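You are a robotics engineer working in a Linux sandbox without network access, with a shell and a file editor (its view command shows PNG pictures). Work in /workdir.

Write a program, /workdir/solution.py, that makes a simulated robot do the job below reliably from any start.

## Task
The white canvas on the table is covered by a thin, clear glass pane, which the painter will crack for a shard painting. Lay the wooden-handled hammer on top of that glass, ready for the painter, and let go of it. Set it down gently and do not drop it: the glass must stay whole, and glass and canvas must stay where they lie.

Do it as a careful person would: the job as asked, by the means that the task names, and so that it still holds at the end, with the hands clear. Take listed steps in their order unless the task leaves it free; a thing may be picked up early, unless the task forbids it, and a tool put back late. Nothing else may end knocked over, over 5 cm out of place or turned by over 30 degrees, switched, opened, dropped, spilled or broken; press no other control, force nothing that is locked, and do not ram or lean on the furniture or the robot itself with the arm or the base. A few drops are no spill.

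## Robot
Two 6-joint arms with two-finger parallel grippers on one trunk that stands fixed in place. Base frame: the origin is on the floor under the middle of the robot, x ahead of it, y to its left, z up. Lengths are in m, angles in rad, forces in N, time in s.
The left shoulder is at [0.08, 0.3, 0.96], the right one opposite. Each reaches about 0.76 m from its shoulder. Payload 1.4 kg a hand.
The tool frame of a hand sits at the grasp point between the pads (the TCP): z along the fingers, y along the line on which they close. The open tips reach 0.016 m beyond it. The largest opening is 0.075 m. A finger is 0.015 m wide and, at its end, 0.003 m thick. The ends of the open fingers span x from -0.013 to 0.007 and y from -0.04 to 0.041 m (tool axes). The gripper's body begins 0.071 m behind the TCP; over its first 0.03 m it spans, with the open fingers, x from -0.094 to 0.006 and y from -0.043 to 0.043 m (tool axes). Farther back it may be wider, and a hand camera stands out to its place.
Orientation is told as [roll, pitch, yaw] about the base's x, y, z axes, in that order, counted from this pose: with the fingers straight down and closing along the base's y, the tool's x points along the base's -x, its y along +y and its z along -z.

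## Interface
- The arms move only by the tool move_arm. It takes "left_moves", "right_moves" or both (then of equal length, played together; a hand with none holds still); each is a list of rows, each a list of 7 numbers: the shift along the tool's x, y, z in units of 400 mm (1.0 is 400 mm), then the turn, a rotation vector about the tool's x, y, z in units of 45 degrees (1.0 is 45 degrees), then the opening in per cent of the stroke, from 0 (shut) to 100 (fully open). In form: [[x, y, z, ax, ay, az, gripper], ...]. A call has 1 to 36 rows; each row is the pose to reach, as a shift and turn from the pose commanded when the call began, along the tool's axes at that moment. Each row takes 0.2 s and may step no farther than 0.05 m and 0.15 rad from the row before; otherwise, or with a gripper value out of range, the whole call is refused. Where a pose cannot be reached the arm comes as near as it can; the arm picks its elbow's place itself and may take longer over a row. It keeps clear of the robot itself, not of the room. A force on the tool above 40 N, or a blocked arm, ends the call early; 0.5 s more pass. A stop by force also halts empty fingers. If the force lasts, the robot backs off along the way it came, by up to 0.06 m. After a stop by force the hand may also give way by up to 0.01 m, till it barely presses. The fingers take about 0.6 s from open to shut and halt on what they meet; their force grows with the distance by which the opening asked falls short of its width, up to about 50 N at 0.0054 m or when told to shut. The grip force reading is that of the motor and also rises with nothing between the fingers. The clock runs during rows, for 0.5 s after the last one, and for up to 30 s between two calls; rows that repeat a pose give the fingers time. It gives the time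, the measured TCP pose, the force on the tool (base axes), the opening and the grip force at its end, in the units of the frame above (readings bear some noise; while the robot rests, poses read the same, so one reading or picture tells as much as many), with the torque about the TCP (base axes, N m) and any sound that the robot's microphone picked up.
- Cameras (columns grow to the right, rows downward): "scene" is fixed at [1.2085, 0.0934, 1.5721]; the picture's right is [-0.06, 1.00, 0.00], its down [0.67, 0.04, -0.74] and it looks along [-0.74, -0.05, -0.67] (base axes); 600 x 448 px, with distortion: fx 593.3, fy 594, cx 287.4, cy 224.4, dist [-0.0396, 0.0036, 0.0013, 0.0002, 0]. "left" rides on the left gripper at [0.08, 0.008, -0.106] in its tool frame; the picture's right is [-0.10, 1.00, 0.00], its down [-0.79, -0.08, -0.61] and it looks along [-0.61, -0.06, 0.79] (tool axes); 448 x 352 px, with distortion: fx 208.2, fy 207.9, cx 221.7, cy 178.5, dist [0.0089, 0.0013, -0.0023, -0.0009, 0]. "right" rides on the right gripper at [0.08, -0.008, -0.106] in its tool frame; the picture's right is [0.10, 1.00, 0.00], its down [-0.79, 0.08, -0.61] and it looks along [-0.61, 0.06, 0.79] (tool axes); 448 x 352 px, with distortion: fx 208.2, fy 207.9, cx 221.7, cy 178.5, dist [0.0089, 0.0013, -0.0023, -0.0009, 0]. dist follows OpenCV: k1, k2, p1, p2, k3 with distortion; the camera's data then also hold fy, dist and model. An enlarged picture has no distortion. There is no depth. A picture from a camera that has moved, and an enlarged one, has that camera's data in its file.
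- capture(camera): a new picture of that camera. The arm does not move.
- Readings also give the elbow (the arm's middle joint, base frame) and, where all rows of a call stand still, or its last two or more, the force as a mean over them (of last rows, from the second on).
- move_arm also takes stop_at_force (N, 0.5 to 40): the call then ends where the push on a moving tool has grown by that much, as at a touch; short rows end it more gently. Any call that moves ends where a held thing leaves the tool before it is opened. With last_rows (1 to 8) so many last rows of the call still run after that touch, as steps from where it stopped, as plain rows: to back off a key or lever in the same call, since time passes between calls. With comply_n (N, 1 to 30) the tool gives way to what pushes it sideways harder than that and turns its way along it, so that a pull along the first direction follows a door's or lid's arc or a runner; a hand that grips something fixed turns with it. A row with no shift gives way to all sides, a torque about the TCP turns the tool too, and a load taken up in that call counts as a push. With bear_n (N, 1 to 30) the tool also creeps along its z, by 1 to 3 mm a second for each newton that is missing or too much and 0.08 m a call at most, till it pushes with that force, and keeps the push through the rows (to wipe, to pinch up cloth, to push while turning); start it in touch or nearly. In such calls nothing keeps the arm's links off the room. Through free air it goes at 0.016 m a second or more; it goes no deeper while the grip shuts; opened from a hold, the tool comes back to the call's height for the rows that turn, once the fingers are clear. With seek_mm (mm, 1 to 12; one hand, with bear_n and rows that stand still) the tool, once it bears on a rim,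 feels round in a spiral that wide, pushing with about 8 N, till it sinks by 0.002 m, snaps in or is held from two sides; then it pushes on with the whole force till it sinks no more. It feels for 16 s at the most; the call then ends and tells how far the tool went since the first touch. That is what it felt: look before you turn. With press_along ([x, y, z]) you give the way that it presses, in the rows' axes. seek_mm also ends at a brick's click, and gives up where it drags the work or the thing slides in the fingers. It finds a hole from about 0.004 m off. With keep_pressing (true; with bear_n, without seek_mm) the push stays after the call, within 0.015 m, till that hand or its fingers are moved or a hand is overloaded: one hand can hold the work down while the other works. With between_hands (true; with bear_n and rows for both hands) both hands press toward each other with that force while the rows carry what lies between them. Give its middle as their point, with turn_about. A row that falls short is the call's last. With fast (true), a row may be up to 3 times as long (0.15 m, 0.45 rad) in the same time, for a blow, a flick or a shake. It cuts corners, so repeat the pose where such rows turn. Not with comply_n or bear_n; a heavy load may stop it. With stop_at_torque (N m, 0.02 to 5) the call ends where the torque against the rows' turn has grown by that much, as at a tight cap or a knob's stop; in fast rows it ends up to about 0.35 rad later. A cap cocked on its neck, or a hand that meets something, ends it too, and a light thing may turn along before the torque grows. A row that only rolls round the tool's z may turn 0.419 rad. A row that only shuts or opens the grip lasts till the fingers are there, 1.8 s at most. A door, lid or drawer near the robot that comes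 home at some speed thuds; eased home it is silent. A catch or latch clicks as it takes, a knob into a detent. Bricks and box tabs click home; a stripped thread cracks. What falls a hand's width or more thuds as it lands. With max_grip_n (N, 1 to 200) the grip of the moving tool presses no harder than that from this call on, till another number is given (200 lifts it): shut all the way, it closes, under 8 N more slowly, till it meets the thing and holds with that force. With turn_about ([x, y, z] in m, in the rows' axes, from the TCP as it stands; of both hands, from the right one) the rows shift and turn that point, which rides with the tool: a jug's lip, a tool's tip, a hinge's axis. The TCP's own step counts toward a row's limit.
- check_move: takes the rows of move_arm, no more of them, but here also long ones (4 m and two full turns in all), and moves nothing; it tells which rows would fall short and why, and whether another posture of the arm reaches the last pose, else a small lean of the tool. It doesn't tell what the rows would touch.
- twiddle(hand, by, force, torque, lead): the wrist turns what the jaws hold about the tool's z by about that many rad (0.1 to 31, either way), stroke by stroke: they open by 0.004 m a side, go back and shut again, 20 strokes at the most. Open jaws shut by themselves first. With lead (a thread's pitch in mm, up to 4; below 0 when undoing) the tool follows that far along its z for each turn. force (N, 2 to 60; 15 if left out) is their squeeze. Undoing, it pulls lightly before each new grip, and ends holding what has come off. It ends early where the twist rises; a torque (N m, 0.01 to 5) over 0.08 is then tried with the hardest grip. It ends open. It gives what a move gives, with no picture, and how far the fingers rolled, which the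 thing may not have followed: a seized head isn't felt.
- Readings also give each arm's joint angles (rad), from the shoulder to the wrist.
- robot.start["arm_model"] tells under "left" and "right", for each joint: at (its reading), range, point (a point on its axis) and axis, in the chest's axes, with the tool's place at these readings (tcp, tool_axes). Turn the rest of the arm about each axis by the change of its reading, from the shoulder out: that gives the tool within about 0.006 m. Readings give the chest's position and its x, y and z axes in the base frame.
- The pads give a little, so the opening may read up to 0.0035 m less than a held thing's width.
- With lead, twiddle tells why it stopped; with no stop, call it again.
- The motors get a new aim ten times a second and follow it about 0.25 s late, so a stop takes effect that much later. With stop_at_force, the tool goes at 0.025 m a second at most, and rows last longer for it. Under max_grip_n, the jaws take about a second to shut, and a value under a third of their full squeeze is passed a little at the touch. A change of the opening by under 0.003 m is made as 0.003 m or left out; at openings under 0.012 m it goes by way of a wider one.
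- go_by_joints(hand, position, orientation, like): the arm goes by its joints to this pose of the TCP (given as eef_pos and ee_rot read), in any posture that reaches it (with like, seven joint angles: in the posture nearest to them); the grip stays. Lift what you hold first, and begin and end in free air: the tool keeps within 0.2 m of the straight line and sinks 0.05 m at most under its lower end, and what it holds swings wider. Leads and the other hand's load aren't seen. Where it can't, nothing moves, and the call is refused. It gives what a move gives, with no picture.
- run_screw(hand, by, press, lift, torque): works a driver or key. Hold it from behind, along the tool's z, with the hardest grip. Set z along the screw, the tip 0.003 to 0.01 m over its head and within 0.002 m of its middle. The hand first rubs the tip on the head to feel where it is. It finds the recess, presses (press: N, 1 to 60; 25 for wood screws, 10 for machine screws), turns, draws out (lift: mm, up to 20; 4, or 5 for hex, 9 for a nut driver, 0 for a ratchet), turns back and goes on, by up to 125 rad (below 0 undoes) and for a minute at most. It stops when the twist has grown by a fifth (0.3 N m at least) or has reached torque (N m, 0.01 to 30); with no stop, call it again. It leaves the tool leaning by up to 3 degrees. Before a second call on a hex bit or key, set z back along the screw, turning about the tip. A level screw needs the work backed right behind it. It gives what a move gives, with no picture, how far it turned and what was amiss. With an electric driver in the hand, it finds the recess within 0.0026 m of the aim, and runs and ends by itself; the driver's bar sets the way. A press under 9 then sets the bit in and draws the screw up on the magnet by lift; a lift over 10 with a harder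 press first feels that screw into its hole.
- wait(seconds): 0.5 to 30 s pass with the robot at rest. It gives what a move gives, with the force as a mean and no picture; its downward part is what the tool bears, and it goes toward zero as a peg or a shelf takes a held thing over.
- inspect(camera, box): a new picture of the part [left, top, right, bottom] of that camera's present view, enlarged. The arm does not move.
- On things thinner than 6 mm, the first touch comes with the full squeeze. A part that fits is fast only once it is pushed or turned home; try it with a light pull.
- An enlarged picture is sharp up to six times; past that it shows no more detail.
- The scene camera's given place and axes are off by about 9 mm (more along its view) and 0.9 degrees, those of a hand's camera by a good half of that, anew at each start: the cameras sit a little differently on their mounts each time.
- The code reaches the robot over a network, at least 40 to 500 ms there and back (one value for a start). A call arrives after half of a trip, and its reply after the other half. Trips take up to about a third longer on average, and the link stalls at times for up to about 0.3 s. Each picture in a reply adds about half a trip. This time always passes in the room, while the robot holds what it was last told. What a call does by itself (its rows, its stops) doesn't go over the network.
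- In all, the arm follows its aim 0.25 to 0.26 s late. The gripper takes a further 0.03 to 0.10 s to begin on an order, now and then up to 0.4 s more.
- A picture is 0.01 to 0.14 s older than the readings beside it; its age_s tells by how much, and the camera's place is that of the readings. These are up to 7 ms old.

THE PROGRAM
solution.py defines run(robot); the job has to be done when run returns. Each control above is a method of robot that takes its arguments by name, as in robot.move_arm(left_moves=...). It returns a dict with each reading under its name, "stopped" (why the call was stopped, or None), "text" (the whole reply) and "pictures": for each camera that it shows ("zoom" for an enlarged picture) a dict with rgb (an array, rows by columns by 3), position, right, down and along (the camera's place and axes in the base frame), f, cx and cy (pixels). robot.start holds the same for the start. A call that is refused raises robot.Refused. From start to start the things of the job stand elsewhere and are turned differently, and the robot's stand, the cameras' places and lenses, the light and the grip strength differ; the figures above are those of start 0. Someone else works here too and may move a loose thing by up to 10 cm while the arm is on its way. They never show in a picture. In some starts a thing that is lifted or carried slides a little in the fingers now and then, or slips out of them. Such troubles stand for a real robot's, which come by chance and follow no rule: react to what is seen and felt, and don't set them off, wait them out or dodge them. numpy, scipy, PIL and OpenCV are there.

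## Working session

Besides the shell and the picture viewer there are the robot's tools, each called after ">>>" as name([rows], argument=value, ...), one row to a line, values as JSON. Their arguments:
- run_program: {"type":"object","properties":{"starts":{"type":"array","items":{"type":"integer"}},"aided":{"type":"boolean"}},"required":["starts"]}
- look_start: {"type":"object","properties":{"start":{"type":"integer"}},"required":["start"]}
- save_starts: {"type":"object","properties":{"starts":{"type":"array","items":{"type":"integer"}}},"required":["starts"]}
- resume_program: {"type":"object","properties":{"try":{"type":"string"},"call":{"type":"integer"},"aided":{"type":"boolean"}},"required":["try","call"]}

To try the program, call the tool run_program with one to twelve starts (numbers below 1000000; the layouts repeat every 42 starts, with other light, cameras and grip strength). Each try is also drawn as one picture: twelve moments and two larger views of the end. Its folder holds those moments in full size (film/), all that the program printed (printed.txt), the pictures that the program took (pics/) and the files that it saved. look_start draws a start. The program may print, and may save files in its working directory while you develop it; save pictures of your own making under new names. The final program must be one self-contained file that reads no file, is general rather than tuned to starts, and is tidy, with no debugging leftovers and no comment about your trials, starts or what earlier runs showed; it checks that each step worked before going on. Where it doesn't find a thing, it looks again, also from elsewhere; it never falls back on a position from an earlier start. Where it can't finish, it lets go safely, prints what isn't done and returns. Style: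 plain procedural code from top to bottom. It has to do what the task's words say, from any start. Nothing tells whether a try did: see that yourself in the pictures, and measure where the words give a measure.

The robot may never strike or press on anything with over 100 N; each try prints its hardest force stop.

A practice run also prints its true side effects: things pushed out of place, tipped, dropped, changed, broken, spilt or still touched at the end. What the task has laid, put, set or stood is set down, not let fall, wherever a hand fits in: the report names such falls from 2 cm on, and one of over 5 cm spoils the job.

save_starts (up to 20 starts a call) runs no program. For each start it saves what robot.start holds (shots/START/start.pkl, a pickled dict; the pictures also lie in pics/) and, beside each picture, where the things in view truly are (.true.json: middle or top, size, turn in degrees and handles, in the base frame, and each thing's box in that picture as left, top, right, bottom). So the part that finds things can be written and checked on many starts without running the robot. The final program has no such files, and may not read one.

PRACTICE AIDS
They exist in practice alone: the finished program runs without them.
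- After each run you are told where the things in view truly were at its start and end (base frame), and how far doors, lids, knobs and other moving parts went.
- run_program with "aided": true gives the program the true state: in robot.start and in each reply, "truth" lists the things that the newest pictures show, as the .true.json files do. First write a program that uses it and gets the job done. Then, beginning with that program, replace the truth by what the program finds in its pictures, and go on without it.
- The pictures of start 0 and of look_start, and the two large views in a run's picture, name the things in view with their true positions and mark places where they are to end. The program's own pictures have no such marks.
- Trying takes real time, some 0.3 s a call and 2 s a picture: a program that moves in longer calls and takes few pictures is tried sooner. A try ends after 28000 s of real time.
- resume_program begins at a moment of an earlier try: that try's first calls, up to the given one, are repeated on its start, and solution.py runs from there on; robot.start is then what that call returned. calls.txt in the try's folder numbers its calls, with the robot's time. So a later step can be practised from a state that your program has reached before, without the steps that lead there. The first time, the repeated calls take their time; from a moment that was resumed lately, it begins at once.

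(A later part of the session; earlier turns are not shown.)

```bash
cd /workdir; ls; wc -l dev/src/*.py; cat dev/src/a_head.py dev/src/b_vision.py dev/src/c_fit.py
```

```text
dev
pics
runs
shots
solution.py
start0
   54 dev/src/a_head.py
  117 dev/src/b_vision.py
  111 dev/src/c_fit.py
  196 dev/src/d_arm.py
  214 dev/src/e_plan.py
  277 dev/src/f_job.py
   28 dev/src/g_dev.py
  997 total
"""Lay the hammer on the glass pane that covers the canvas.

The program looks, plans one move of the hammer, makes it and looks again, until it
sees the hammer lying on the glass.  A hammer out of reach is first drawn nearer, and
one that no single grip can take to the glass is set down on the table in between.

A place is (x, y, heading) in the base frame; the hammer's heading runs from its butt
to its head.  A pose is (position, rotation matrix).
"""
import cv2
import numpy as np
from scipy.ndimage import map_coordinates
from scipy.spatial.transform import Rotation

UP = np.array([0., 0., 1.])

# The table and the things on it (m).
TABLE = .86
GLASS_TOP = TABLE + .022
GLASS_HALF = np.array([.1975, .1475])
CANVAS_HALF = GLASS_HALF + .005

# The hammer in its own axes: x from the butt to the head, z up, origin in the middle.
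HALF_THICK = .0105
BUTT, HEAD, BALANCE, HEAD_HALF = -.161, .151, .085, .062
YELLOW = (.055, .090)
HANDLE_CUTS = [(-.161, .0146, .0105), (-.11, .0146, .0103), (.03, .0108, .0086),
               (.141, .0106, .0080)]  # x, half width, half height
HEAD_CUTS = [(.062, .141, .157, .0095), (0., .141, .161, .0105), (-.018, .143, .160, .0100),
             (-.062, .146, .155, .0062)]  # y, inner x, outer x, half height


def turn(axes, angles):
    return Rotation.from_euler(axes, angles).as_matrix()


def wrap(angle):
    return (angle + np.pi) % (2 * np.pi) - np.pi


def to_base(places, points):
    """Points given in the axes of one or many places, in the base frame."""
    places, points = np.asarray(places, float)[..., None, :], np.asarray(points, float)
    c, s = np.cos(places[..., 2]), np.sin(places[..., 2])
    return np.stack([places[..., 0] + c * points[..., 0] - s * points[..., 1],
                     places[..., 1] + s * points[..., 0] + c * points[..., 1]], -1)


def outside(rectangle, half, points):
    """How far points lie outside a rectangle; below zero inside it."""
    local = (points[..., :2] - rectangle[:2]) @ turn('z', rectangle[2])[:2, :2]
    return (np.abs(local) - half).max(-1)


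# ---------------------------------------------------------------- seeing

MAP_CORNER, MAP_SIZE = np.array([.15, -.85]), np.array([1.1, 1.7])


def project(picture, points):
    """Pixels of points in the base frame; far off the picture for those behind it."""
    offset = points - picture['position']
    depth = np.maximum(offset @ picture['along'], 1e-3)
    x, y = offset @ picture['right'] / depth, offset @ picture['down'] / depth
    k1, k2, p1, p2 = picture.get('dist', np.zeros(5))[:4]
    r2 = np.minimum(x * x + y * y, 3.)
    gain = 1 + k1 * r2 + k2 * r2 * r2
    tilt_x = np.where(r2 < 3., 2 * p1 * x * y + p2 * (r2 + 2 * x * x), 0.)
    tilt_y = np.where(r2 < 3., 2 * p2 * x * y + p1 * (r2 + 2 * y * y), 0.)
    return np.stack([picture['cx'] + picture['f'] * (x * gain + tilt_x),
                     picture['cy'] + picture.get('fy', picture['f']) * (y * gain + tilt_y)], -1)


def map_points(step):
    axes = [corner + np.arange(0, size, step) for corner, size in zip(MAP_CORNER, MAP_SIZE)]
    return np.stack(np.meshgrid(*axes, indexing='ij'), -1)


def balanced(picture):
    """The picture's colours as shares of those of the white table cover."""
    rgb = picture['rgb'].astype(np.float32) + 4
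    grey = rgb.min(-1)
    return rgb / np.median(rgb[grey >= .75 * np.percentile(grey, 97)], 0)


def top_view(picture, height, step):
    """The picture laid flat at that height; rows run along x and columns along y."""
    flat = map_points(step)
    pixels = project(picture, np.dstack([flat, np.full(flat.shape[:2], height)]))
    pixels = pixels.astype(np.float32)
    return cv2.remap(balanced(picture), pixels[..., 0], pixels[..., 1], cv2.INTER_LINEAR,
                     borderValue=(.02, .02, .02))


def colour_cues(colours):
    """How orange, how dark and how yellow each pixel is."""
    red, green, blue = np.moveaxis(np.log(colours + .04), -1, 0)
    return np.stack([red - blue, -red, green - blue - (red - green)])


def find_glass(picture):
    """The glass's place, by the dark outline round its bright top, or None."""
    step = .0025
    grey = top_view(picture, GLASS_TOP, step).mean(-1)
    side = int(np.hypot(*grey.shape))
    best_score, best = .45, None
    for angle in np.radians(np.arange(0, 90, 1.5)):
        axes = turn('z', angle)[:2, :2]
        shift = np.array(grey.shape) / 2 - axes @ [side / 2, side / 2]
        view = cv2.warpAffine(grey, np.c_[axes[::-1, ::-1], shift[::-1]], (side, side),
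                              flags=cv2.INTER_LINEAR | cv2.WARP_INVERSE_MAP)
        rims = {}
        for axis in (0, 1):
            smooth = cv2.blur(view, (11, 1) if axis == 0 else (1, 11))
            for sign in (-1, 1):
                inner = np.minimum(np.roll(smooth, 2 * sign, axis), np.roll(smooth, 4 * sign, axis))
                rims[axis, sign] = np.clip((inner - smooth) / .04, 0, 1) * (inner > .5)
        marked = np.maximum(np.maximum.reduce(list(rims.values())), view < .5)
        for quarter, half in enumerate((GLASS_HALF, GLASS_HALF[::-1])):
            rows, columns = np.round(half / step).astype(int)
            score = -.6 * cv2.blur(marked, (2 * columns - 12, 2 * rows - 12))
            for (axis, sign), rim in rims.items():
                line = cv2.blur(rim, (2 * columns, 1) if axis == 0 else (1, 2 * rows))
                line = cv2.dilate(line, np.ones((3, 1) if axis == 0 else (1, 3)))
                score += np.roll(line, -sign * (rows, columns)[axis], axis) / 4
            peak = np.unravel_index(score.argmax(), score.shape)
            if score[peak] > best_score:
                centre = MAP_CORNER + step * (axes @ peak + shift)
                best_score, best = score[peak], np.r_[centre, angle + quarter * np.pi / 2]
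    global DEBUG; DEBUG = best_score  #DEV
    return best


def find_table(picture, glass):
    """The outline of the bright table cover, as a convex polygon in the base frame."""
    step = .01
    bright = (top_view(picture, TABLE, step).max(-1) > .5).astype(np.uint8)
    bright[outside(glass, CANVAS_HALF, map_points(step)) < 0] = 1
    for operation, size in ((cv2.MORPH_CLOSE, 5), (cv2.MORPH_OPEN, 13)):
        disc = cv2.getStructuringElement(cv2.MORPH_ELLIPSE, (size, size))
        bright = cv2.morphologyEx(bright, operation, disc)
    labels = cv2.connectedComponents(bright)[1]
    cells = np.argwhere(labels == labels[tuple(((glass[:2] - MAP_CORNER) / step).astype(int))])
    return MAP_CORNER + step * cv2.convexHull(cells.astype(np.int32))[:, 0]


def spot_hammer(picture):
    """The place in a scene picture that looks most like the hammer."""
    step = .004
    orange, dark, yellow = colour_cues(top_view(picture, TABLE + .014, step))
    wood = np.clip((orange - .3) / .5, 0, 1) * (dark < 1.4)
    cues = wood, np.clip((dark - .3) / .6, 0, 1) * (1 - wood), np.clip((yellow - .25) / .4, 0, 1)
    cells = np.stack(np.meshgrid(*[np.arange(-50, 51) * step] * 2, indexing='ij'), -1)
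    best_score, best = -np.inf, None
    for heading in np.radians(np.arange(0, 360, 4)):
        x, y = np.moveaxis(cells @ turn('z', heading)[:2, :2], -1, 0)
        shapes = ((np.abs(x + .01) < .15, np.abs(y), .011, 1.),
                  (np.abs(y) < HEAD_HALF, np.abs(x - HEAD), .009, .5),
                  (np.abs(y) < .01, np.abs(x - np.mean(YELLOW)), .018, .3))
        score = 0
        for cue, (span, off, half, weight) in zip(cues, shapes):
            core, flank = span & (off < half), span & (np.abs(off - half - .02) < .008)
            kernel = weight * (core / core.sum() - flank / flank.sum())
            score = score + cv2.filter2D(cue, -1, kernel, borderType=cv2.BORDER_CONSTANT)
        peak = np.unravel_index(score.argmax(), score.shape)
        if score[peak] > best_score:
            best_score, best = score[peak], np.r_[MAP_CORNER + step * np.array(peak), heading]
    global DEBUG; DEBUG = best_score  #DEV
    return best


def hammer_parts():
    """The corners of the hammer's convex pieces, each with the cue that marks it."""
    around = np.radians(np.arange(15, 360, 30))
    oval = np.c_[np.cos(around), np.sin(around)]
    oval = np.sign(oval) * np.abs(oval) ** .75
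    handle = [np.c_[np.full(len(oval), x), oval * (width, height)]
              for x, width, height in HANDLE_CUTS]
    head = [np.array([(x, y, z) for x in (inner, outer) for z in (-height, height)])
            for y, inner, outer, height in HEAD_CUTS]
    return [(np.vstack(pair), cue) for cue, cuts in enumerate((handle, head))
            for pair in zip(cuts, cuts[1:])]


def outline(picture, pose):
    """Points on the hammer's outline, with their outward normals in the picture and cues."""
    pieces = []
    for corners, cue in hammer_parts():
        placed = corners @ pose[1].T + pose[0]
        if ((placed - picture['position']) @ picture['along']).min() > .01:
            pixels = project(picture, placed).astype(np.float32)
            order = cv2.convexHull(pixels, returnPoints=False)[:, 0]
            pieces.append((corners[order], pixels[order], cue))
    samples = []
    for corners, pixels, cue in pieces:
        for i in range(len(corners)):
            run = pixels[i] - pixels[i - 1]
            length = np.linalg.norm(run) + 1e-6
            normal = np.array([run[1], -run[0]]) / length
            count = int(min(length, 2.2 * np.sqrt(length)) * (1 if cue or length > 20 else .5))
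            for share in (np.arange(count) + .5) / max(count, 1):
                point = corners[i - 1] + share * (corners[i] - corners[i - 1])
                beside = project(picture, pose[1] @ point + pose[0]) + 1.5 * normal
                if all(cv2.pointPolygonTest(other, beside.tolist(), False) < 0
                       for _, other, _ in pieces):
                    samples.append(np.r_[point, normal, cue])
    return np.reshape(samples, (-1, 6))


def sample(image, pixels):
    pixels = pixels.astype(np.float32)
    return cv2.remap(image, pixels[..., 0], pixels[..., 1], cv2.INTER_LINEAR)


def fit_hammer(picture, guess, spread, blurs, pivot, hidden=None):
    """The hammer's pose near a guess, and the share of its outline that shows there.

    spread is how far the guess may be off: shifts, and turns about the pivot, in base axes.
    The outline is matched to the picture's edges, which are blurred less and less.
    """
    cues = colour_cues(balanced(picture))[:2]
    seen = np.ones(cues.shape[1:], np.float32) if hidden is None else np.float32(~hidden)
    random = np.random.default_rng(0)

    def moved(changes):
        turns = Rotation.from_rotvec(changes[..., 3:] * spread[3:]).as_matrix()
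        return pivot + changes[..., :3] * spread[:3] + turns @ (guess[0] - pivot), turns @ guess[1]

    def pixels_of(changes, edge):
        positions, rotations = moved(changes)
        return project(picture, edge[:, :3] @ rotations.swapaxes(1, 2) + positions[:, None])

    def contrast(changes, edge, images, blur):
        pixels, across = pixels_of(changes, edge), 1.2 * blur * edge[:, 3:5]
        inner, outer = sample(images, pixels - across), sample(images, pixels + across)
        step = np.where(edge[:, 5] == 0, (inner - outer)[..., 0], (inner - outer)[..., 1])
        return np.where(inner[..., 2] * outer[..., 2] > .99, np.tanh(step / .6), .2)

    def refine(mean):
        scatter = .3 * np.eye(6)
        for blur, images in zip(blurs, pyramid):
            edge = outline(picture, moved(mean))
            if len(edge):
                edge = edge[sample(seen, pixels_of(mean[None], edge))[0] > .99]
            if len(edge) < 30:
                return -np.inf, 0., mean
            slopes = pixels_of(mean + 1e-3 * np.eye(6), edge) - pixels_of(mean[None], edge)
            slopes = (slopes * edge[:, 3:5]).sum(-1) / 1e-3
            scatter += np.linalg.inv(slopes @ slopes.T / len(edge) / blur ** 2 + np.eye(6))
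            for _ in range(7):
                changes = random.multivariate_normal(mean, scatter, 500)
                score = contrast(changes, edge, images, blur).mean(1) - .004 * (changes ** 2).sum(1)
                elite = changes[np.argsort(score)[-35:]]
                scatter = .3 * scatter + .7 * (elite - mean).T @ (elite - mean) / len(elite)
                mean = elite.mean(0)
        shown = (contrast(mean[None], edge, images, blur)[0] > .25).sum() / max(len(edge), 100)
        return shown + score.max(), shown, mean

    pyramid = [np.dstack([cv2.GaussianBlur(cue * seen, (0, 0), blur)
                          / (cv2.GaussianBlur(seen, (0, 0), blur) + 1e-3) for cue in cues] + [seen])
               for blur in blurs]
    fits = [refine(np.zeros(6)), refine(np.zeros(6))]
    while len(fits) < 8 and max(fit[1] for fit in fits) < .9:
        fits.append(refine(random.normal(size=6)))
    _, shown, best = max(fits, key=lambda fit: fit[0])
    return moved(best), shown


def gripper_mask(picture, hand_pose, width):
    """The pixels of a hand camera's picture that the gripper itself covers."""
    mask = np.zeros(picture['rgb'].shape[:2], np.uint8)
    inner = width / 2
    shapes = [[(x, side * y, z) for x in (-.02, .007) for y, z in
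               ((inner, .016), (inner + .004, .016), (inner, -.067), (inner + .028, -.067))]
              for side in (-1, 1)]
    shapes.append([(x, y, z) for x in (-.09, .008) for y in (-.065, .065) for z in (-.055, -.12)])
    for corners in shapes:
        pixels = project(picture, np.array(corners) @ hand_pose[1].T + hand_pose[0])
        cv2.fillConvexPoly(mask, cv2.convexHull(pixels.astype(np.int32)), 1)
    return cv2.dilate(mask, np.ones((15, 15))) > 0
```

```bash
cd /workdir; cat dev/src/d_arm.py dev/src/e_plan.py
```

```text
# ---------------------------------------------------------------- moving an arm

# A posture is (swing about the base, wrist's radius, TCP's height, tilt, lean, roll).
BASE = {'left': np.array([.06, .3, .96]), 'right': np.array([.06, -.3, .96])}
SHOULDER, UPPER_ARM, FOREARM, WRIST_LINK = .02, .264, .2522, .074
ELBOW_ZERO, WRIST_LIMIT, LEAN_LIMIT, ROLL_LIMIT = .2375, 1.53, 1.5, 2.05
WRIST = np.array([-.0435, 0., -.1666])  # in the tool's axes
DOWN = np.diag([-1., 1., -1.])
STROKE = .075
HAND_RADII = np.array([0, 0, 0, 0, 0, 0, .02])
TRAVEL_HEIGHT = GLASS_TOP + .07
MOST_LAG = np.array([.06, .025, .06, .2, .12, .12])


def posture_of(side, pose):
    """The posture that puts the hand at a pose; works on arrays of poses too."""
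    position, rotation = pose
    wrist = position + rotation @ WRIST - BASE[side]
    swing = np.arctan2(wrist[..., 1], wrist[..., 0])
    c, s = np.cos(swing)[..., None], np.sin(swing)[..., None]
    ahead = c * rotation[..., 0, :] + s * rotation[..., 1, :]
    across = c * rotation[..., 1, :] - s * rotation[..., 0, :]
    tilt = np.arctan2(ahead[..., 2], -rotation[..., 2, 2])
    back = -np.cos(tilt)[..., None] * ahead - np.sin(tilt)[..., None] * rotation[..., 2, :]
    return np.stack([swing, np.hypot(wrist[..., 0], wrist[..., 1]), position[..., 2], tilt,
                     np.arcsin(across[..., 2]), np.arctan2(-back[..., 1], back[..., 0])], -1)


def pose_of(side, posture):
    swing, radius, height, tilt, lean, roll = posture
    rotation = turn('ZY', [swing, -tilt]) @ DOWN @ turn('XZ', [-lean, roll])
    position = BASE[side] + radius * np.array([np.cos(swing), np.sin(swing), 0]) - rotation @ WRIST
    return np.r_[position[:2], height], rotation


def arm_limits(posture):
    """How much farther out the wrist could go (m), and how much farther down it could bend."""
    _, radius, height, tilt, lean, roll = np.moveaxis(posture, -1, 0)
    rise = (-WRIST[2] * np.cos(tilt) * np.cos(lean)
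            - WRIST[0] * (np.sin(tilt) * np.cos(roll) + np.cos(tilt) * np.sin(lean) * np.sin(roll)))
    out = radius - SHOULDER - WRIST_LINK * np.sin(tilt)
    up = height + rise + WRIST_LINK * np.cos(tilt) - BASE['left'][2]
    bend = np.arccos(np.clip((out ** 2 + up ** 2 - UPPER_ARM ** 2 - FOREARM ** 2)
                             / (2 * UPPER_ARM * FOREARM), -1, 1))
    slope = np.arctan2(up, out) + np.arctan2(FOREARM * np.sin(bend),
                                             UPPER_ARM + FOREARM * np.cos(bend))
    wrist_bend = np.pi / 2 - tilt + slope - bend - ELBOW_ZERO
    return np.sqrt((UPPER_ARM + FOREARM - .0015) ** 2 - up ** 2) - out, WRIST_LIMIT - wrist_bend


def within_reach(posture):
    """The nearest posture that the joints allow."""
    posture = np.array(posture, float)
    posture[4:] = np.clip(posture[4:], (-LEAN_LIMIT, -ROLL_LIMIT), (LEAN_LIMIT, ROLL_LIMIT))
    for _ in range(4):
        posture[1] += min(arm_limits(posture)[0], 0)
        posture[3] -= min(arm_limits(posture)[1], 0)
    return posture


def undersides(side, pose, opening):
    """The low points of a hand: four fingertip corners, two knuckles and the camera."""
    half = opening / 2
    points = np.array([(x, y * (half + .002), .016) for x in (-.013, .007) for y in (-1, 1)]
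                      + [(.006, y * (half + .028), -.067) for y in (-1, 1)]
                      + [(.08, .008 * np.sign(BASE[side][1]), -.106)])
    return pose[0][..., None, :] + points @ pose[1].swapaxes(-1, -2) - np.outer(HAND_RADII, UP)


def new_arm(robot, side):
    """What is kept of an arm: its command, where it is meant to be, and the gap between."""
    arm = {'robot': robot, 'side': side, 'reply': robot.start, 'opening': STROKE}
    start_afresh(arm)
    return arm


def hand_pose(arm):
    reply, side = arm['reply'], arm['side']
    return np.array(reply[side + '_eef_pos']), turn('xyz', reply[side + '_ee_rot']) @ DOWN


def start_afresh(arm):
    arm['command'] = arm['goal'] = posture_of(arm['side'], hand_pose(arm))
    arm['lag'] = np.zeros(6)


def follow(arm, postures, speed=1., rest=0):
    """Move smoothly through the postures. Returns whether the move ran to its end."""
    side = arm['side']
    corners = np.array([arm['command']] + [posture + arm['lag'] for posture in postures])
    path = np.vstack([np.linspace(a, b, 6) for a, b in zip(corners, corners[1:])])
    path = np.array([within_reach(posture) for posture in path])
    poses = [pose_of(side, posture) for posture in path]
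    steps = [max(np.linalg.norm(b[0] - a[0]) / .03,
                 Rotation.from_matrix(a[1].T @ b[1]).magnitude() / .09) + 1e-9
             for a, b in zip(poses, poses[1:])]
    along = np.r_[0, np.cumsum(steps)]
    share = np.linspace(0, 1, 1 + int(np.ceil(along[-1] / speed)))[1:]
    share = np.r_[share * share * (3 - 2 * share), np.ones(rest)]
    path = np.array([np.interp(share * along[-1], along, values) for values in path.T]).T
    for first in range(0, len(path), 20):
        origin, axes = pose_of(side, arm['command'])
        rows = []
        for posture in path[first:first + 20]:
            position, rotation = pose_of(side, posture)
            twist = Rotation.from_matrix(axes.T @ rotation).as_rotvec()
            rows.append([*(axes.T @ (position - origin) / .4), *(twist / (np.pi / 4)),
                         100 * arm['opening'] / STROKE])
        arm['reply'] = arm['robot'].move_arm(**{side + '_moves': rows})
        arm['command'] = posture
        trace(arm, postures[-1])  #DEV
        if arm['reply']['stopped']:
            start_afresh(arm)
            return False
    arm['goal'] = np.array(postures[-1])
    return True


def learn_lag(arm, gain=1.):
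    """Add what the soft joints fell short by to the lead that the command keeps."""
    error = within_reach(arm['goal']) - posture_of(arm['side'], hand_pose(arm))
    arm['lag'] = np.clip(arm['lag'] + gain * error, -MOST_LAG, MOST_LAG)
    return max(np.abs(error * (.6, 1, 1, .15, .15, .1)))


def settle(arm, tolerance=.003):
    """Correct the command until the hand reads what it should."""
    for _ in range(4):
        if learn_lag(arm, .9) < tolerance:
            break
        if not follow(arm, [arm['goal']], .4):
            return False
    return True


def set_opening(arm, opening):
    """Open or shut the fingers, and tell the width at which they came to rest."""
    arm['opening'] = opening
    follow(arm, [arm['goal']], rest=4)
    return arm['reply'][arm['side'] + '_width']


def travel(arm, target):
    """Take the empty hand to a posture: up first, across well above everything, then down."""
    way = np.linspace(arm['goal'], target, 8)
    for posture in way:
        lowest = undersides(arm['side'], pose_of(arm['side'], posture), STROKE)[:, 2].min()
        posture[2] += max(TRAVEL_HEIGHT - lowest, 0)
    arm['lag'] = arm['lag'] * (0, 0, 1, .5, 0, 0)
    if way[0, 2] - arm['goal'][2] > .01:
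        follow(arm, way[:1], .6)
        settle(arm, .012)
    arrived = follow(arm, way[1:]) and settle(arm, .012)
    if arrived and way[-1, 2] - target[2] > .002:
        arrived = follow(arm, [target], .5)
    return arrived and settle(arm, .005)


def park(arm, swing=1.25):
    """Fold the arm away to its own side, out of the scene camera's way."""
    target = np.array([swing * np.sign(BASE[arm['side']][1]), .25, 1., .25, 0, 0])
    if np.abs(target - arm['goal']).max() > .02:
        travel(arm, target)


def feel_down(arm, expected, patience):
    """Sink in small steps until the hand stays put though its command goes on down.

    Returns the height at which it met something, or None.  Well above the expected height
    it is more patient, since friction in the joints can hold the hand for a few steps.
    """
    step, heights = .004, [hand_pose(arm)[0][2]]
    while heights[-1] > expected - .035 and len(heights) < 40:
        if not follow(arm, [arm['goal'] - (0, 0, step, 0, 0, 0)]):
            return None
        heights.append(hand_pose(arm)[0][2])
        steps = patience + int(np.clip((heights[-1] - expected - .004) / step, 0, 3))
        if len(heights) > steps and heights[-1 - steps] - heights[-1] < .2 * step * steps:
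            gap = np.array([0, 0, heights[-1] - arm['goal'][2], 0, 0, 0])
            arm['goal'], arm['lag'] = arm['goal'] + gap, arm['lag'] - gap
            return heights[-1]
        if heights[-2] - heights[-1] > .5 * step:
            learn_lag(arm, np.array([.5, .5, 0, .3, .3, .3]))
    return None


def ease_up(arm, rise):
    """Raise the command in small steps until the hand has risen by that much."""
    height = arm['goal'][2] + rise
    for _ in range(16):
        arm['lag'] = arm['lag'] + (0, 0, .004, 0, 0, 0)
        follow(arm, [arm['goal']])
        if hand_pose(arm)[0][2] > height:
            break


# ---------------------------------------------------------------- planning

HEAD_CORNERS = np.array([(.157, HEAD_HALF), (.141, HEAD_HALF), (.155, -HEAD_HALF),
                         (.146, -HEAD_HALF), (.161, 0)])
HAMMER_OUTLINE = np.vstack([HEAD_CORNERS, [(BUTT, .015), (BUTT, -.015)],
                            [(x, 0) for x in (-.11, -.06, -.01, .04, .09)]])
CARRY_RISE = .05


def make_grip(side, kind, point, bearing, tilt, roll=0., opening=STROKE, cost=0.):
    """A hand's pose in the hammer's axes, with its fingertips just above the table.

    bearing is the way the fingers point, seen from above; the angles are in degrees.
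    A hook has its lower fingertip at the point, any other grip its TCP.
    """
    rotation = turn('ZY', np.radians([bearing, -tilt])) @ DOWN @ turn('z', np.radians(roll))
    shape = undersides(side, (np.zeros(3), rotation), opening)
    tip = shape[shape[:4, 2].argmin()]
    position = np.r_[point, .002 - HALF_THICK - tip[2]]
    if kind == 'hook':
        position += (-tip[0], -tip[1], .009)
    camera = shape[-1] + position
    over_hammer = abs(camera[1]) < .04 and abs(camera[0]) < .185
    room = camera[2] - (HALF_THICK if over_hammer else -HALF_THICK)
    cost += np.inf if room < .004 else .8 * np.exp(-(room - .004) / .008)
    return {'side': side, 'kind': kind, 'pose': (position, rotation), 'opening': opening,
            'cost': cost}


def carrying_grips(side):
    """Level grips on the handle near the point of balance."""
    grips = [make_grip(side, 'carry', (x, 0), bearing, tilt, cost=cost)
             for x, cost in ((.07, .15), (BALANCE, 0), (.1, .05), (.115, .2))
             for bearing in (0, 180) for tilt in (0, 12, 24, 32, 38, 43, 47, 50)]
    return [grip for grip in grips if grip['cost'] < np.inf]


def dragging_grips(side):
    """Grips that only draw the hammer along: on the handle, on the head, or hooked behind it.

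    Rolling the hand lifts its camera, so that it can tilt farther and reach farther.
    """
    pinches = [make_grip(side, 'drag', (x, 0), bearing, tilt, cost=2 * (.05 - x))
               for x in (-.14, -.1, -.06, -.02, .02, .05)
               for bearing in (0, 180) for tilt in (0, 15, 28, 38, 45, 50)]
    slants = [(tilt, 0) for tilt in (25, 38, 45, 50, 54)]
    slants += [(tilt, sign * roll) for sign in (-1, 1) for tilt, roll in
               ((45, 25), (50, 15), (55, 25), (60, 25), (60, 35), (64, 32), (68, 38))]
    hooks = []
    for tilt, roll in slants:
        for askew in range(-60, 61, 10):
            if 40 < tilt < 56:
                pinches += [make_grip(side, 'drag', (x, 0), 180 + askew, tilt, roll, .056,
                                      .2 + abs(roll) / 60) for x in (.1, .112)]
            for end in (-1, 1):
                pinches += [make_grip(side, 'drag', (HEAD, end * y), askew - 90 * end, tilt, roll, .05,
                                      cost + abs(roll) / 60) for y, cost in ((.042, .2), (.052, .4))]
                if end * roll >= 0 and tilt > 49:
                    hooks += [make_grip(side, 'hook', (HEAD - depth, end * .028), 180 + askew, tilt,
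                                        roll, STROKE if roll else .056,
                                        cost + (askew / 55) ** 2 + (tilt - 45) / 40)
                              for depth, cost in ((.035, .6), (.028, .9), (.022, 1.5), (.016, 2.5))]
    for grip in pinches:
        closing = np.abs(grip['pose'][1][:2, 1])
        on_head = grip['pose'][0][0] == HEAD
        grip['cost'] += (np.arctan2(*(closing[::-1] if on_head else closing)) / .35) ** 2
    return [grip for grip in pinches + hooks if grip['cost'] < 5]


def lying(places, surface):
    """The hammer's pose, or poses, when it lies flat at these places."""
    places = np.asarray(places, float)
    position = np.concatenate([places[..., :2], 0 * places[..., :1] + surface + HALF_THICK], -1)
    return position, Rotation.from_rotvec(places[..., 2:] * UP).as_matrix()


def place_of(pose):
    return np.r_[pose[0][:2], np.arctan2(pose[1][1, 0], pose[1][0, 0])]


def compose(outer, inner):
    return outer[0] + outer[1] @ inner[0], outer[1] @ inner[1]


def tipped(pose, angle):
    """A pose in the axes of a lying hammer, after the hammer has tipped up on its head."""
    rotation, pivot = turn('y', angle), np.array([HEAD, 0, -HALF_THICK])
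    return compose((pivot - rotation @ pivot, rotation), pose)


def strain(grip, hammer, glass, tip=0.):
    """How near this grip on a hammer at these poses comes to the arm's limits or the canvas."""
    hand = compose(hammer, tipped(grip['pose'], tip))
    posture = posture_of(grip['side'], hand)
    reach = arm_limits(posture)[0]
    bend = arm_limits(posture + (0, 0, CARRY_RISE * (grip['kind'] == 'carry'), 0, 0, 0))[1]
    shape = undersides(grip['side'], hand, grip['opening'])
    above = shape[..., 2] - GLASS_TOP + np.where(HAND_RADII > 0, 0, .02)
    above = np.where(hammer[0][..., 2:] > GLASS_TOP, above, shape[..., 2] - GLASS_TOP)
    gap = np.maximum(outside(glass, CANVAS_HALF, shape) - HAND_RADII, 2 * above).min(-1)
    margins = [(reach, .008, .8), (bend - .08, .1, .4), (gap - .012, .012, 1.),
               (1.85 - np.abs(posture[..., 5]), .2, .3), (1.1 - np.abs(posture[..., 4]), .2, .3),
               (posture[..., 1] - .27, .04, .4), (1.3 - np.abs(posture[..., 0]), .15, .3)]
    return sum(np.where(margin < 0, np.inf, weight * np.exp(-np.abs(margin) / scale))
               for margin, scale, weight in margins)


def table_room(places, glass, table):
    """The room that a hammer at these places has from the canvas and from the table's edge."""
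    points = to_base(places, HAMMER_OUTLINE)
    edges = np.roll(table, -1, 0) - table
    inward = np.c_[-edges[:, 1], edges[:, 0]] / np.linalg.norm(edges, axis=1)[:, None]
    from_edge = (points @ inward.T - (table * inward).sum(1)).min(-1)
    from_edge = from_edge - np.interp(HAMMER_OUTLINE[:, 0], (BUTT, 0), (-.07, .025))
    return np.minimum(outside(glass, CANVAS_HALF, points), from_edge).min(-1)


def glass_margins(places, glass):
    """How far the hammer's head, and how far all of it, lies inside the glass's edge."""
    return [-outside(glass, GLASS_HALF, to_base(places, points)).max(-1)
            for points in (HEAD_CORNERS, HAMMER_OUTLINE)]


def end_cost(places, glass):
    """How poor these places are for the hammer to end at."""
    head, whole = glass_margins(places, glass)
    off_centre = np.linalg.norm(places[..., :2] - glass[:2], axis=-1)
    return ((np.maximum(.035 - head, 0) / .015) ** 2 + np.maximum(.035 - whole, 0) / .03
            + .5 * (off_centre / .08) ** 2)


def grid(*axes):
    return np.stack(np.meshgrid(*axes, indexing='ij'), -1).reshape(-1, len(axes))


def carrying_moves(glass, table):
    """For each carrying grip: where best to take the hammer, and what the rest of the job costs."""
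    headings = np.radians(np.arange(0, 360, 10))
    on_glass = grid(np.arange(-.09, .091, .01), np.arange(-.09, .091, .01), headings)
    on_glass[:, :2] += glass[:2]
    on_glass = on_glass[end_cost(on_glass, glass) < 10]
    on_table = grid(np.arange(.3, .9, .025), np.arange(-.6, .7, .025), headings[::2])
    on_table = on_table[table_room(on_table, glass, table) > .035]
    ends, glass_poses = end_cost(on_glass, glass), lying(on_glass, GLASS_TOP)
    moves = []
    for grip in carrying_grips('left') + carrying_grips('right'):
        tips = (0., .08, .15) if grip['pose'][1][0, 2] < -.65 else (0.,)
        costs = np.array([strain(grip, glass_poses, glass, tip) + ends + 6 * tip for tip in tips])
        tip, best = np.unravel_index(costs.argmin(), costs.shape)
        moves.append({'grip': grip, 'to': on_glass[best], 'surface': GLASS_TOP, 'tip': tips[tip],
                      'cost': 1 + grip['cost'] + costs.min()})
    if len(on_table):
        table_poses = lying(on_table, TABLE)
        strains = np.array([strain(move['grip'], table_poses, glass) for move in moves])
        cramped = .5 * np.exp(-(table_room(on_table, glass, table) - .035) / .02)
        for _ in range(2):
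            onward = (strains + [[move['cost']] for move in moves]).min(0) + cramped
            for move, there in zip(moves, strains):
                total = 1 + move['grip']['cost'] + there + onward
                if total.min() < move['cost']:
                    move.update(to=on_table[total.argmin()], surface=TABLE, tip=0., cost=total.min())
    return [move for move in moves if move['cost'] < np.inf]


def dragging_move(grip, place, glass, table, carries):
    """Where best to draw the hammer with this grip, and what the rest of the job costs."""
    if grip['kind'] == 'hook':
        pulls = grid([.04, .06, .08, .11, .14], [place[2]], [0])
    else:
        pulls = grid([.05, .09, .13, .17], np.arange(16) * np.pi / 8, [-.6, -.3, 0, .3, .6])
    least_room = min(table_room(place, glass, table) - .005, .025)
    held = to_base(place, grip['pose'][0][:2])[0]
    for share in (.3, .65, 1.):
        shifts = share * pulls[:, :1] * np.c_[np.cos(pulls[:, 1]), np.sin(pulls[:, 1])]
        places = np.c_[held + shifts, place[2] + share * pulls[:, 2]]
        places[:, :2] = to_base(places, -grip['pose'][0][:2])[:, 0]
        effort = strain(grip, lying(places, TABLE), glass)
        free = (effort < np.inf) & (table_room(places, glass, table) > least_room)
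        pulls, places, effort = pulls[free], places[free], effort[free]
        if not len(places):
            return {'cost': np.inf}
    poses = lying(places, TABLE)
    onward = np.min([strain(move['grip'], poses, glass) + move['cost'] for move in carries], 0)
    gained = np.subtract(*[np.linalg.norm(to_base(at, [BALANCE, 0])[..., 0, :] - BASE[grip['side']][:2],
                                          axis=-1) for at in (place, places)])
    onward = np.minimum(onward, np.where(gained > .02, 14 - 20 * gained, np.inf))
    total = 1 + grip['cost'] + effort + onward + 2 * pulls[:, 0] + .6 * np.abs(pulls[:, 2])
    return {'grip': grip, 'to': places[total.argmin()], 'surface': TABLE, 'tip': 0.,
            'cost': total.min()}


def plan(hammer, glass, table, failed):
    """The best next move of the hammer, or None; grips like those that failed cost more."""
    def start_cost(grip):
        alike = sum((other['side'], other['kind']) == (grip['side'], grip['kind'])
                    and np.abs(other['pose'][1] - grip['pose'][1]).max() < .15 for other in failed)
        return strain(grip, hammer, glass) + .4 * alike

    carries = carrying_moves(glass, table)
    if not carries:
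        return None
    best = min((dict(move, cost=move['cost'] + start_cost(move['grip'])) for move in carries),
               key=lambda move: move['cost'])
    grips = dragging_grips('left') + dragging_grips('right') if hammer[0][2] < GLASS_TOP else []
    starts = sorted(((start_cost(grip), grip) for grip in grips),
                    key=lambda start: start[0] + start[1]['cost'])
    for cost, grip in starts[:15] + starts[15:150:5]:
        if cost + grip['cost'] + 2 < best['cost']:
            move = dragging_move(grip, place_of(hammer), glass, table, carries)
            if move['cost'] + cost < best['cost']:
                best = dict(move, cost=move['cost'] + cost)
    return best if best['cost'] < np.inf else None
```

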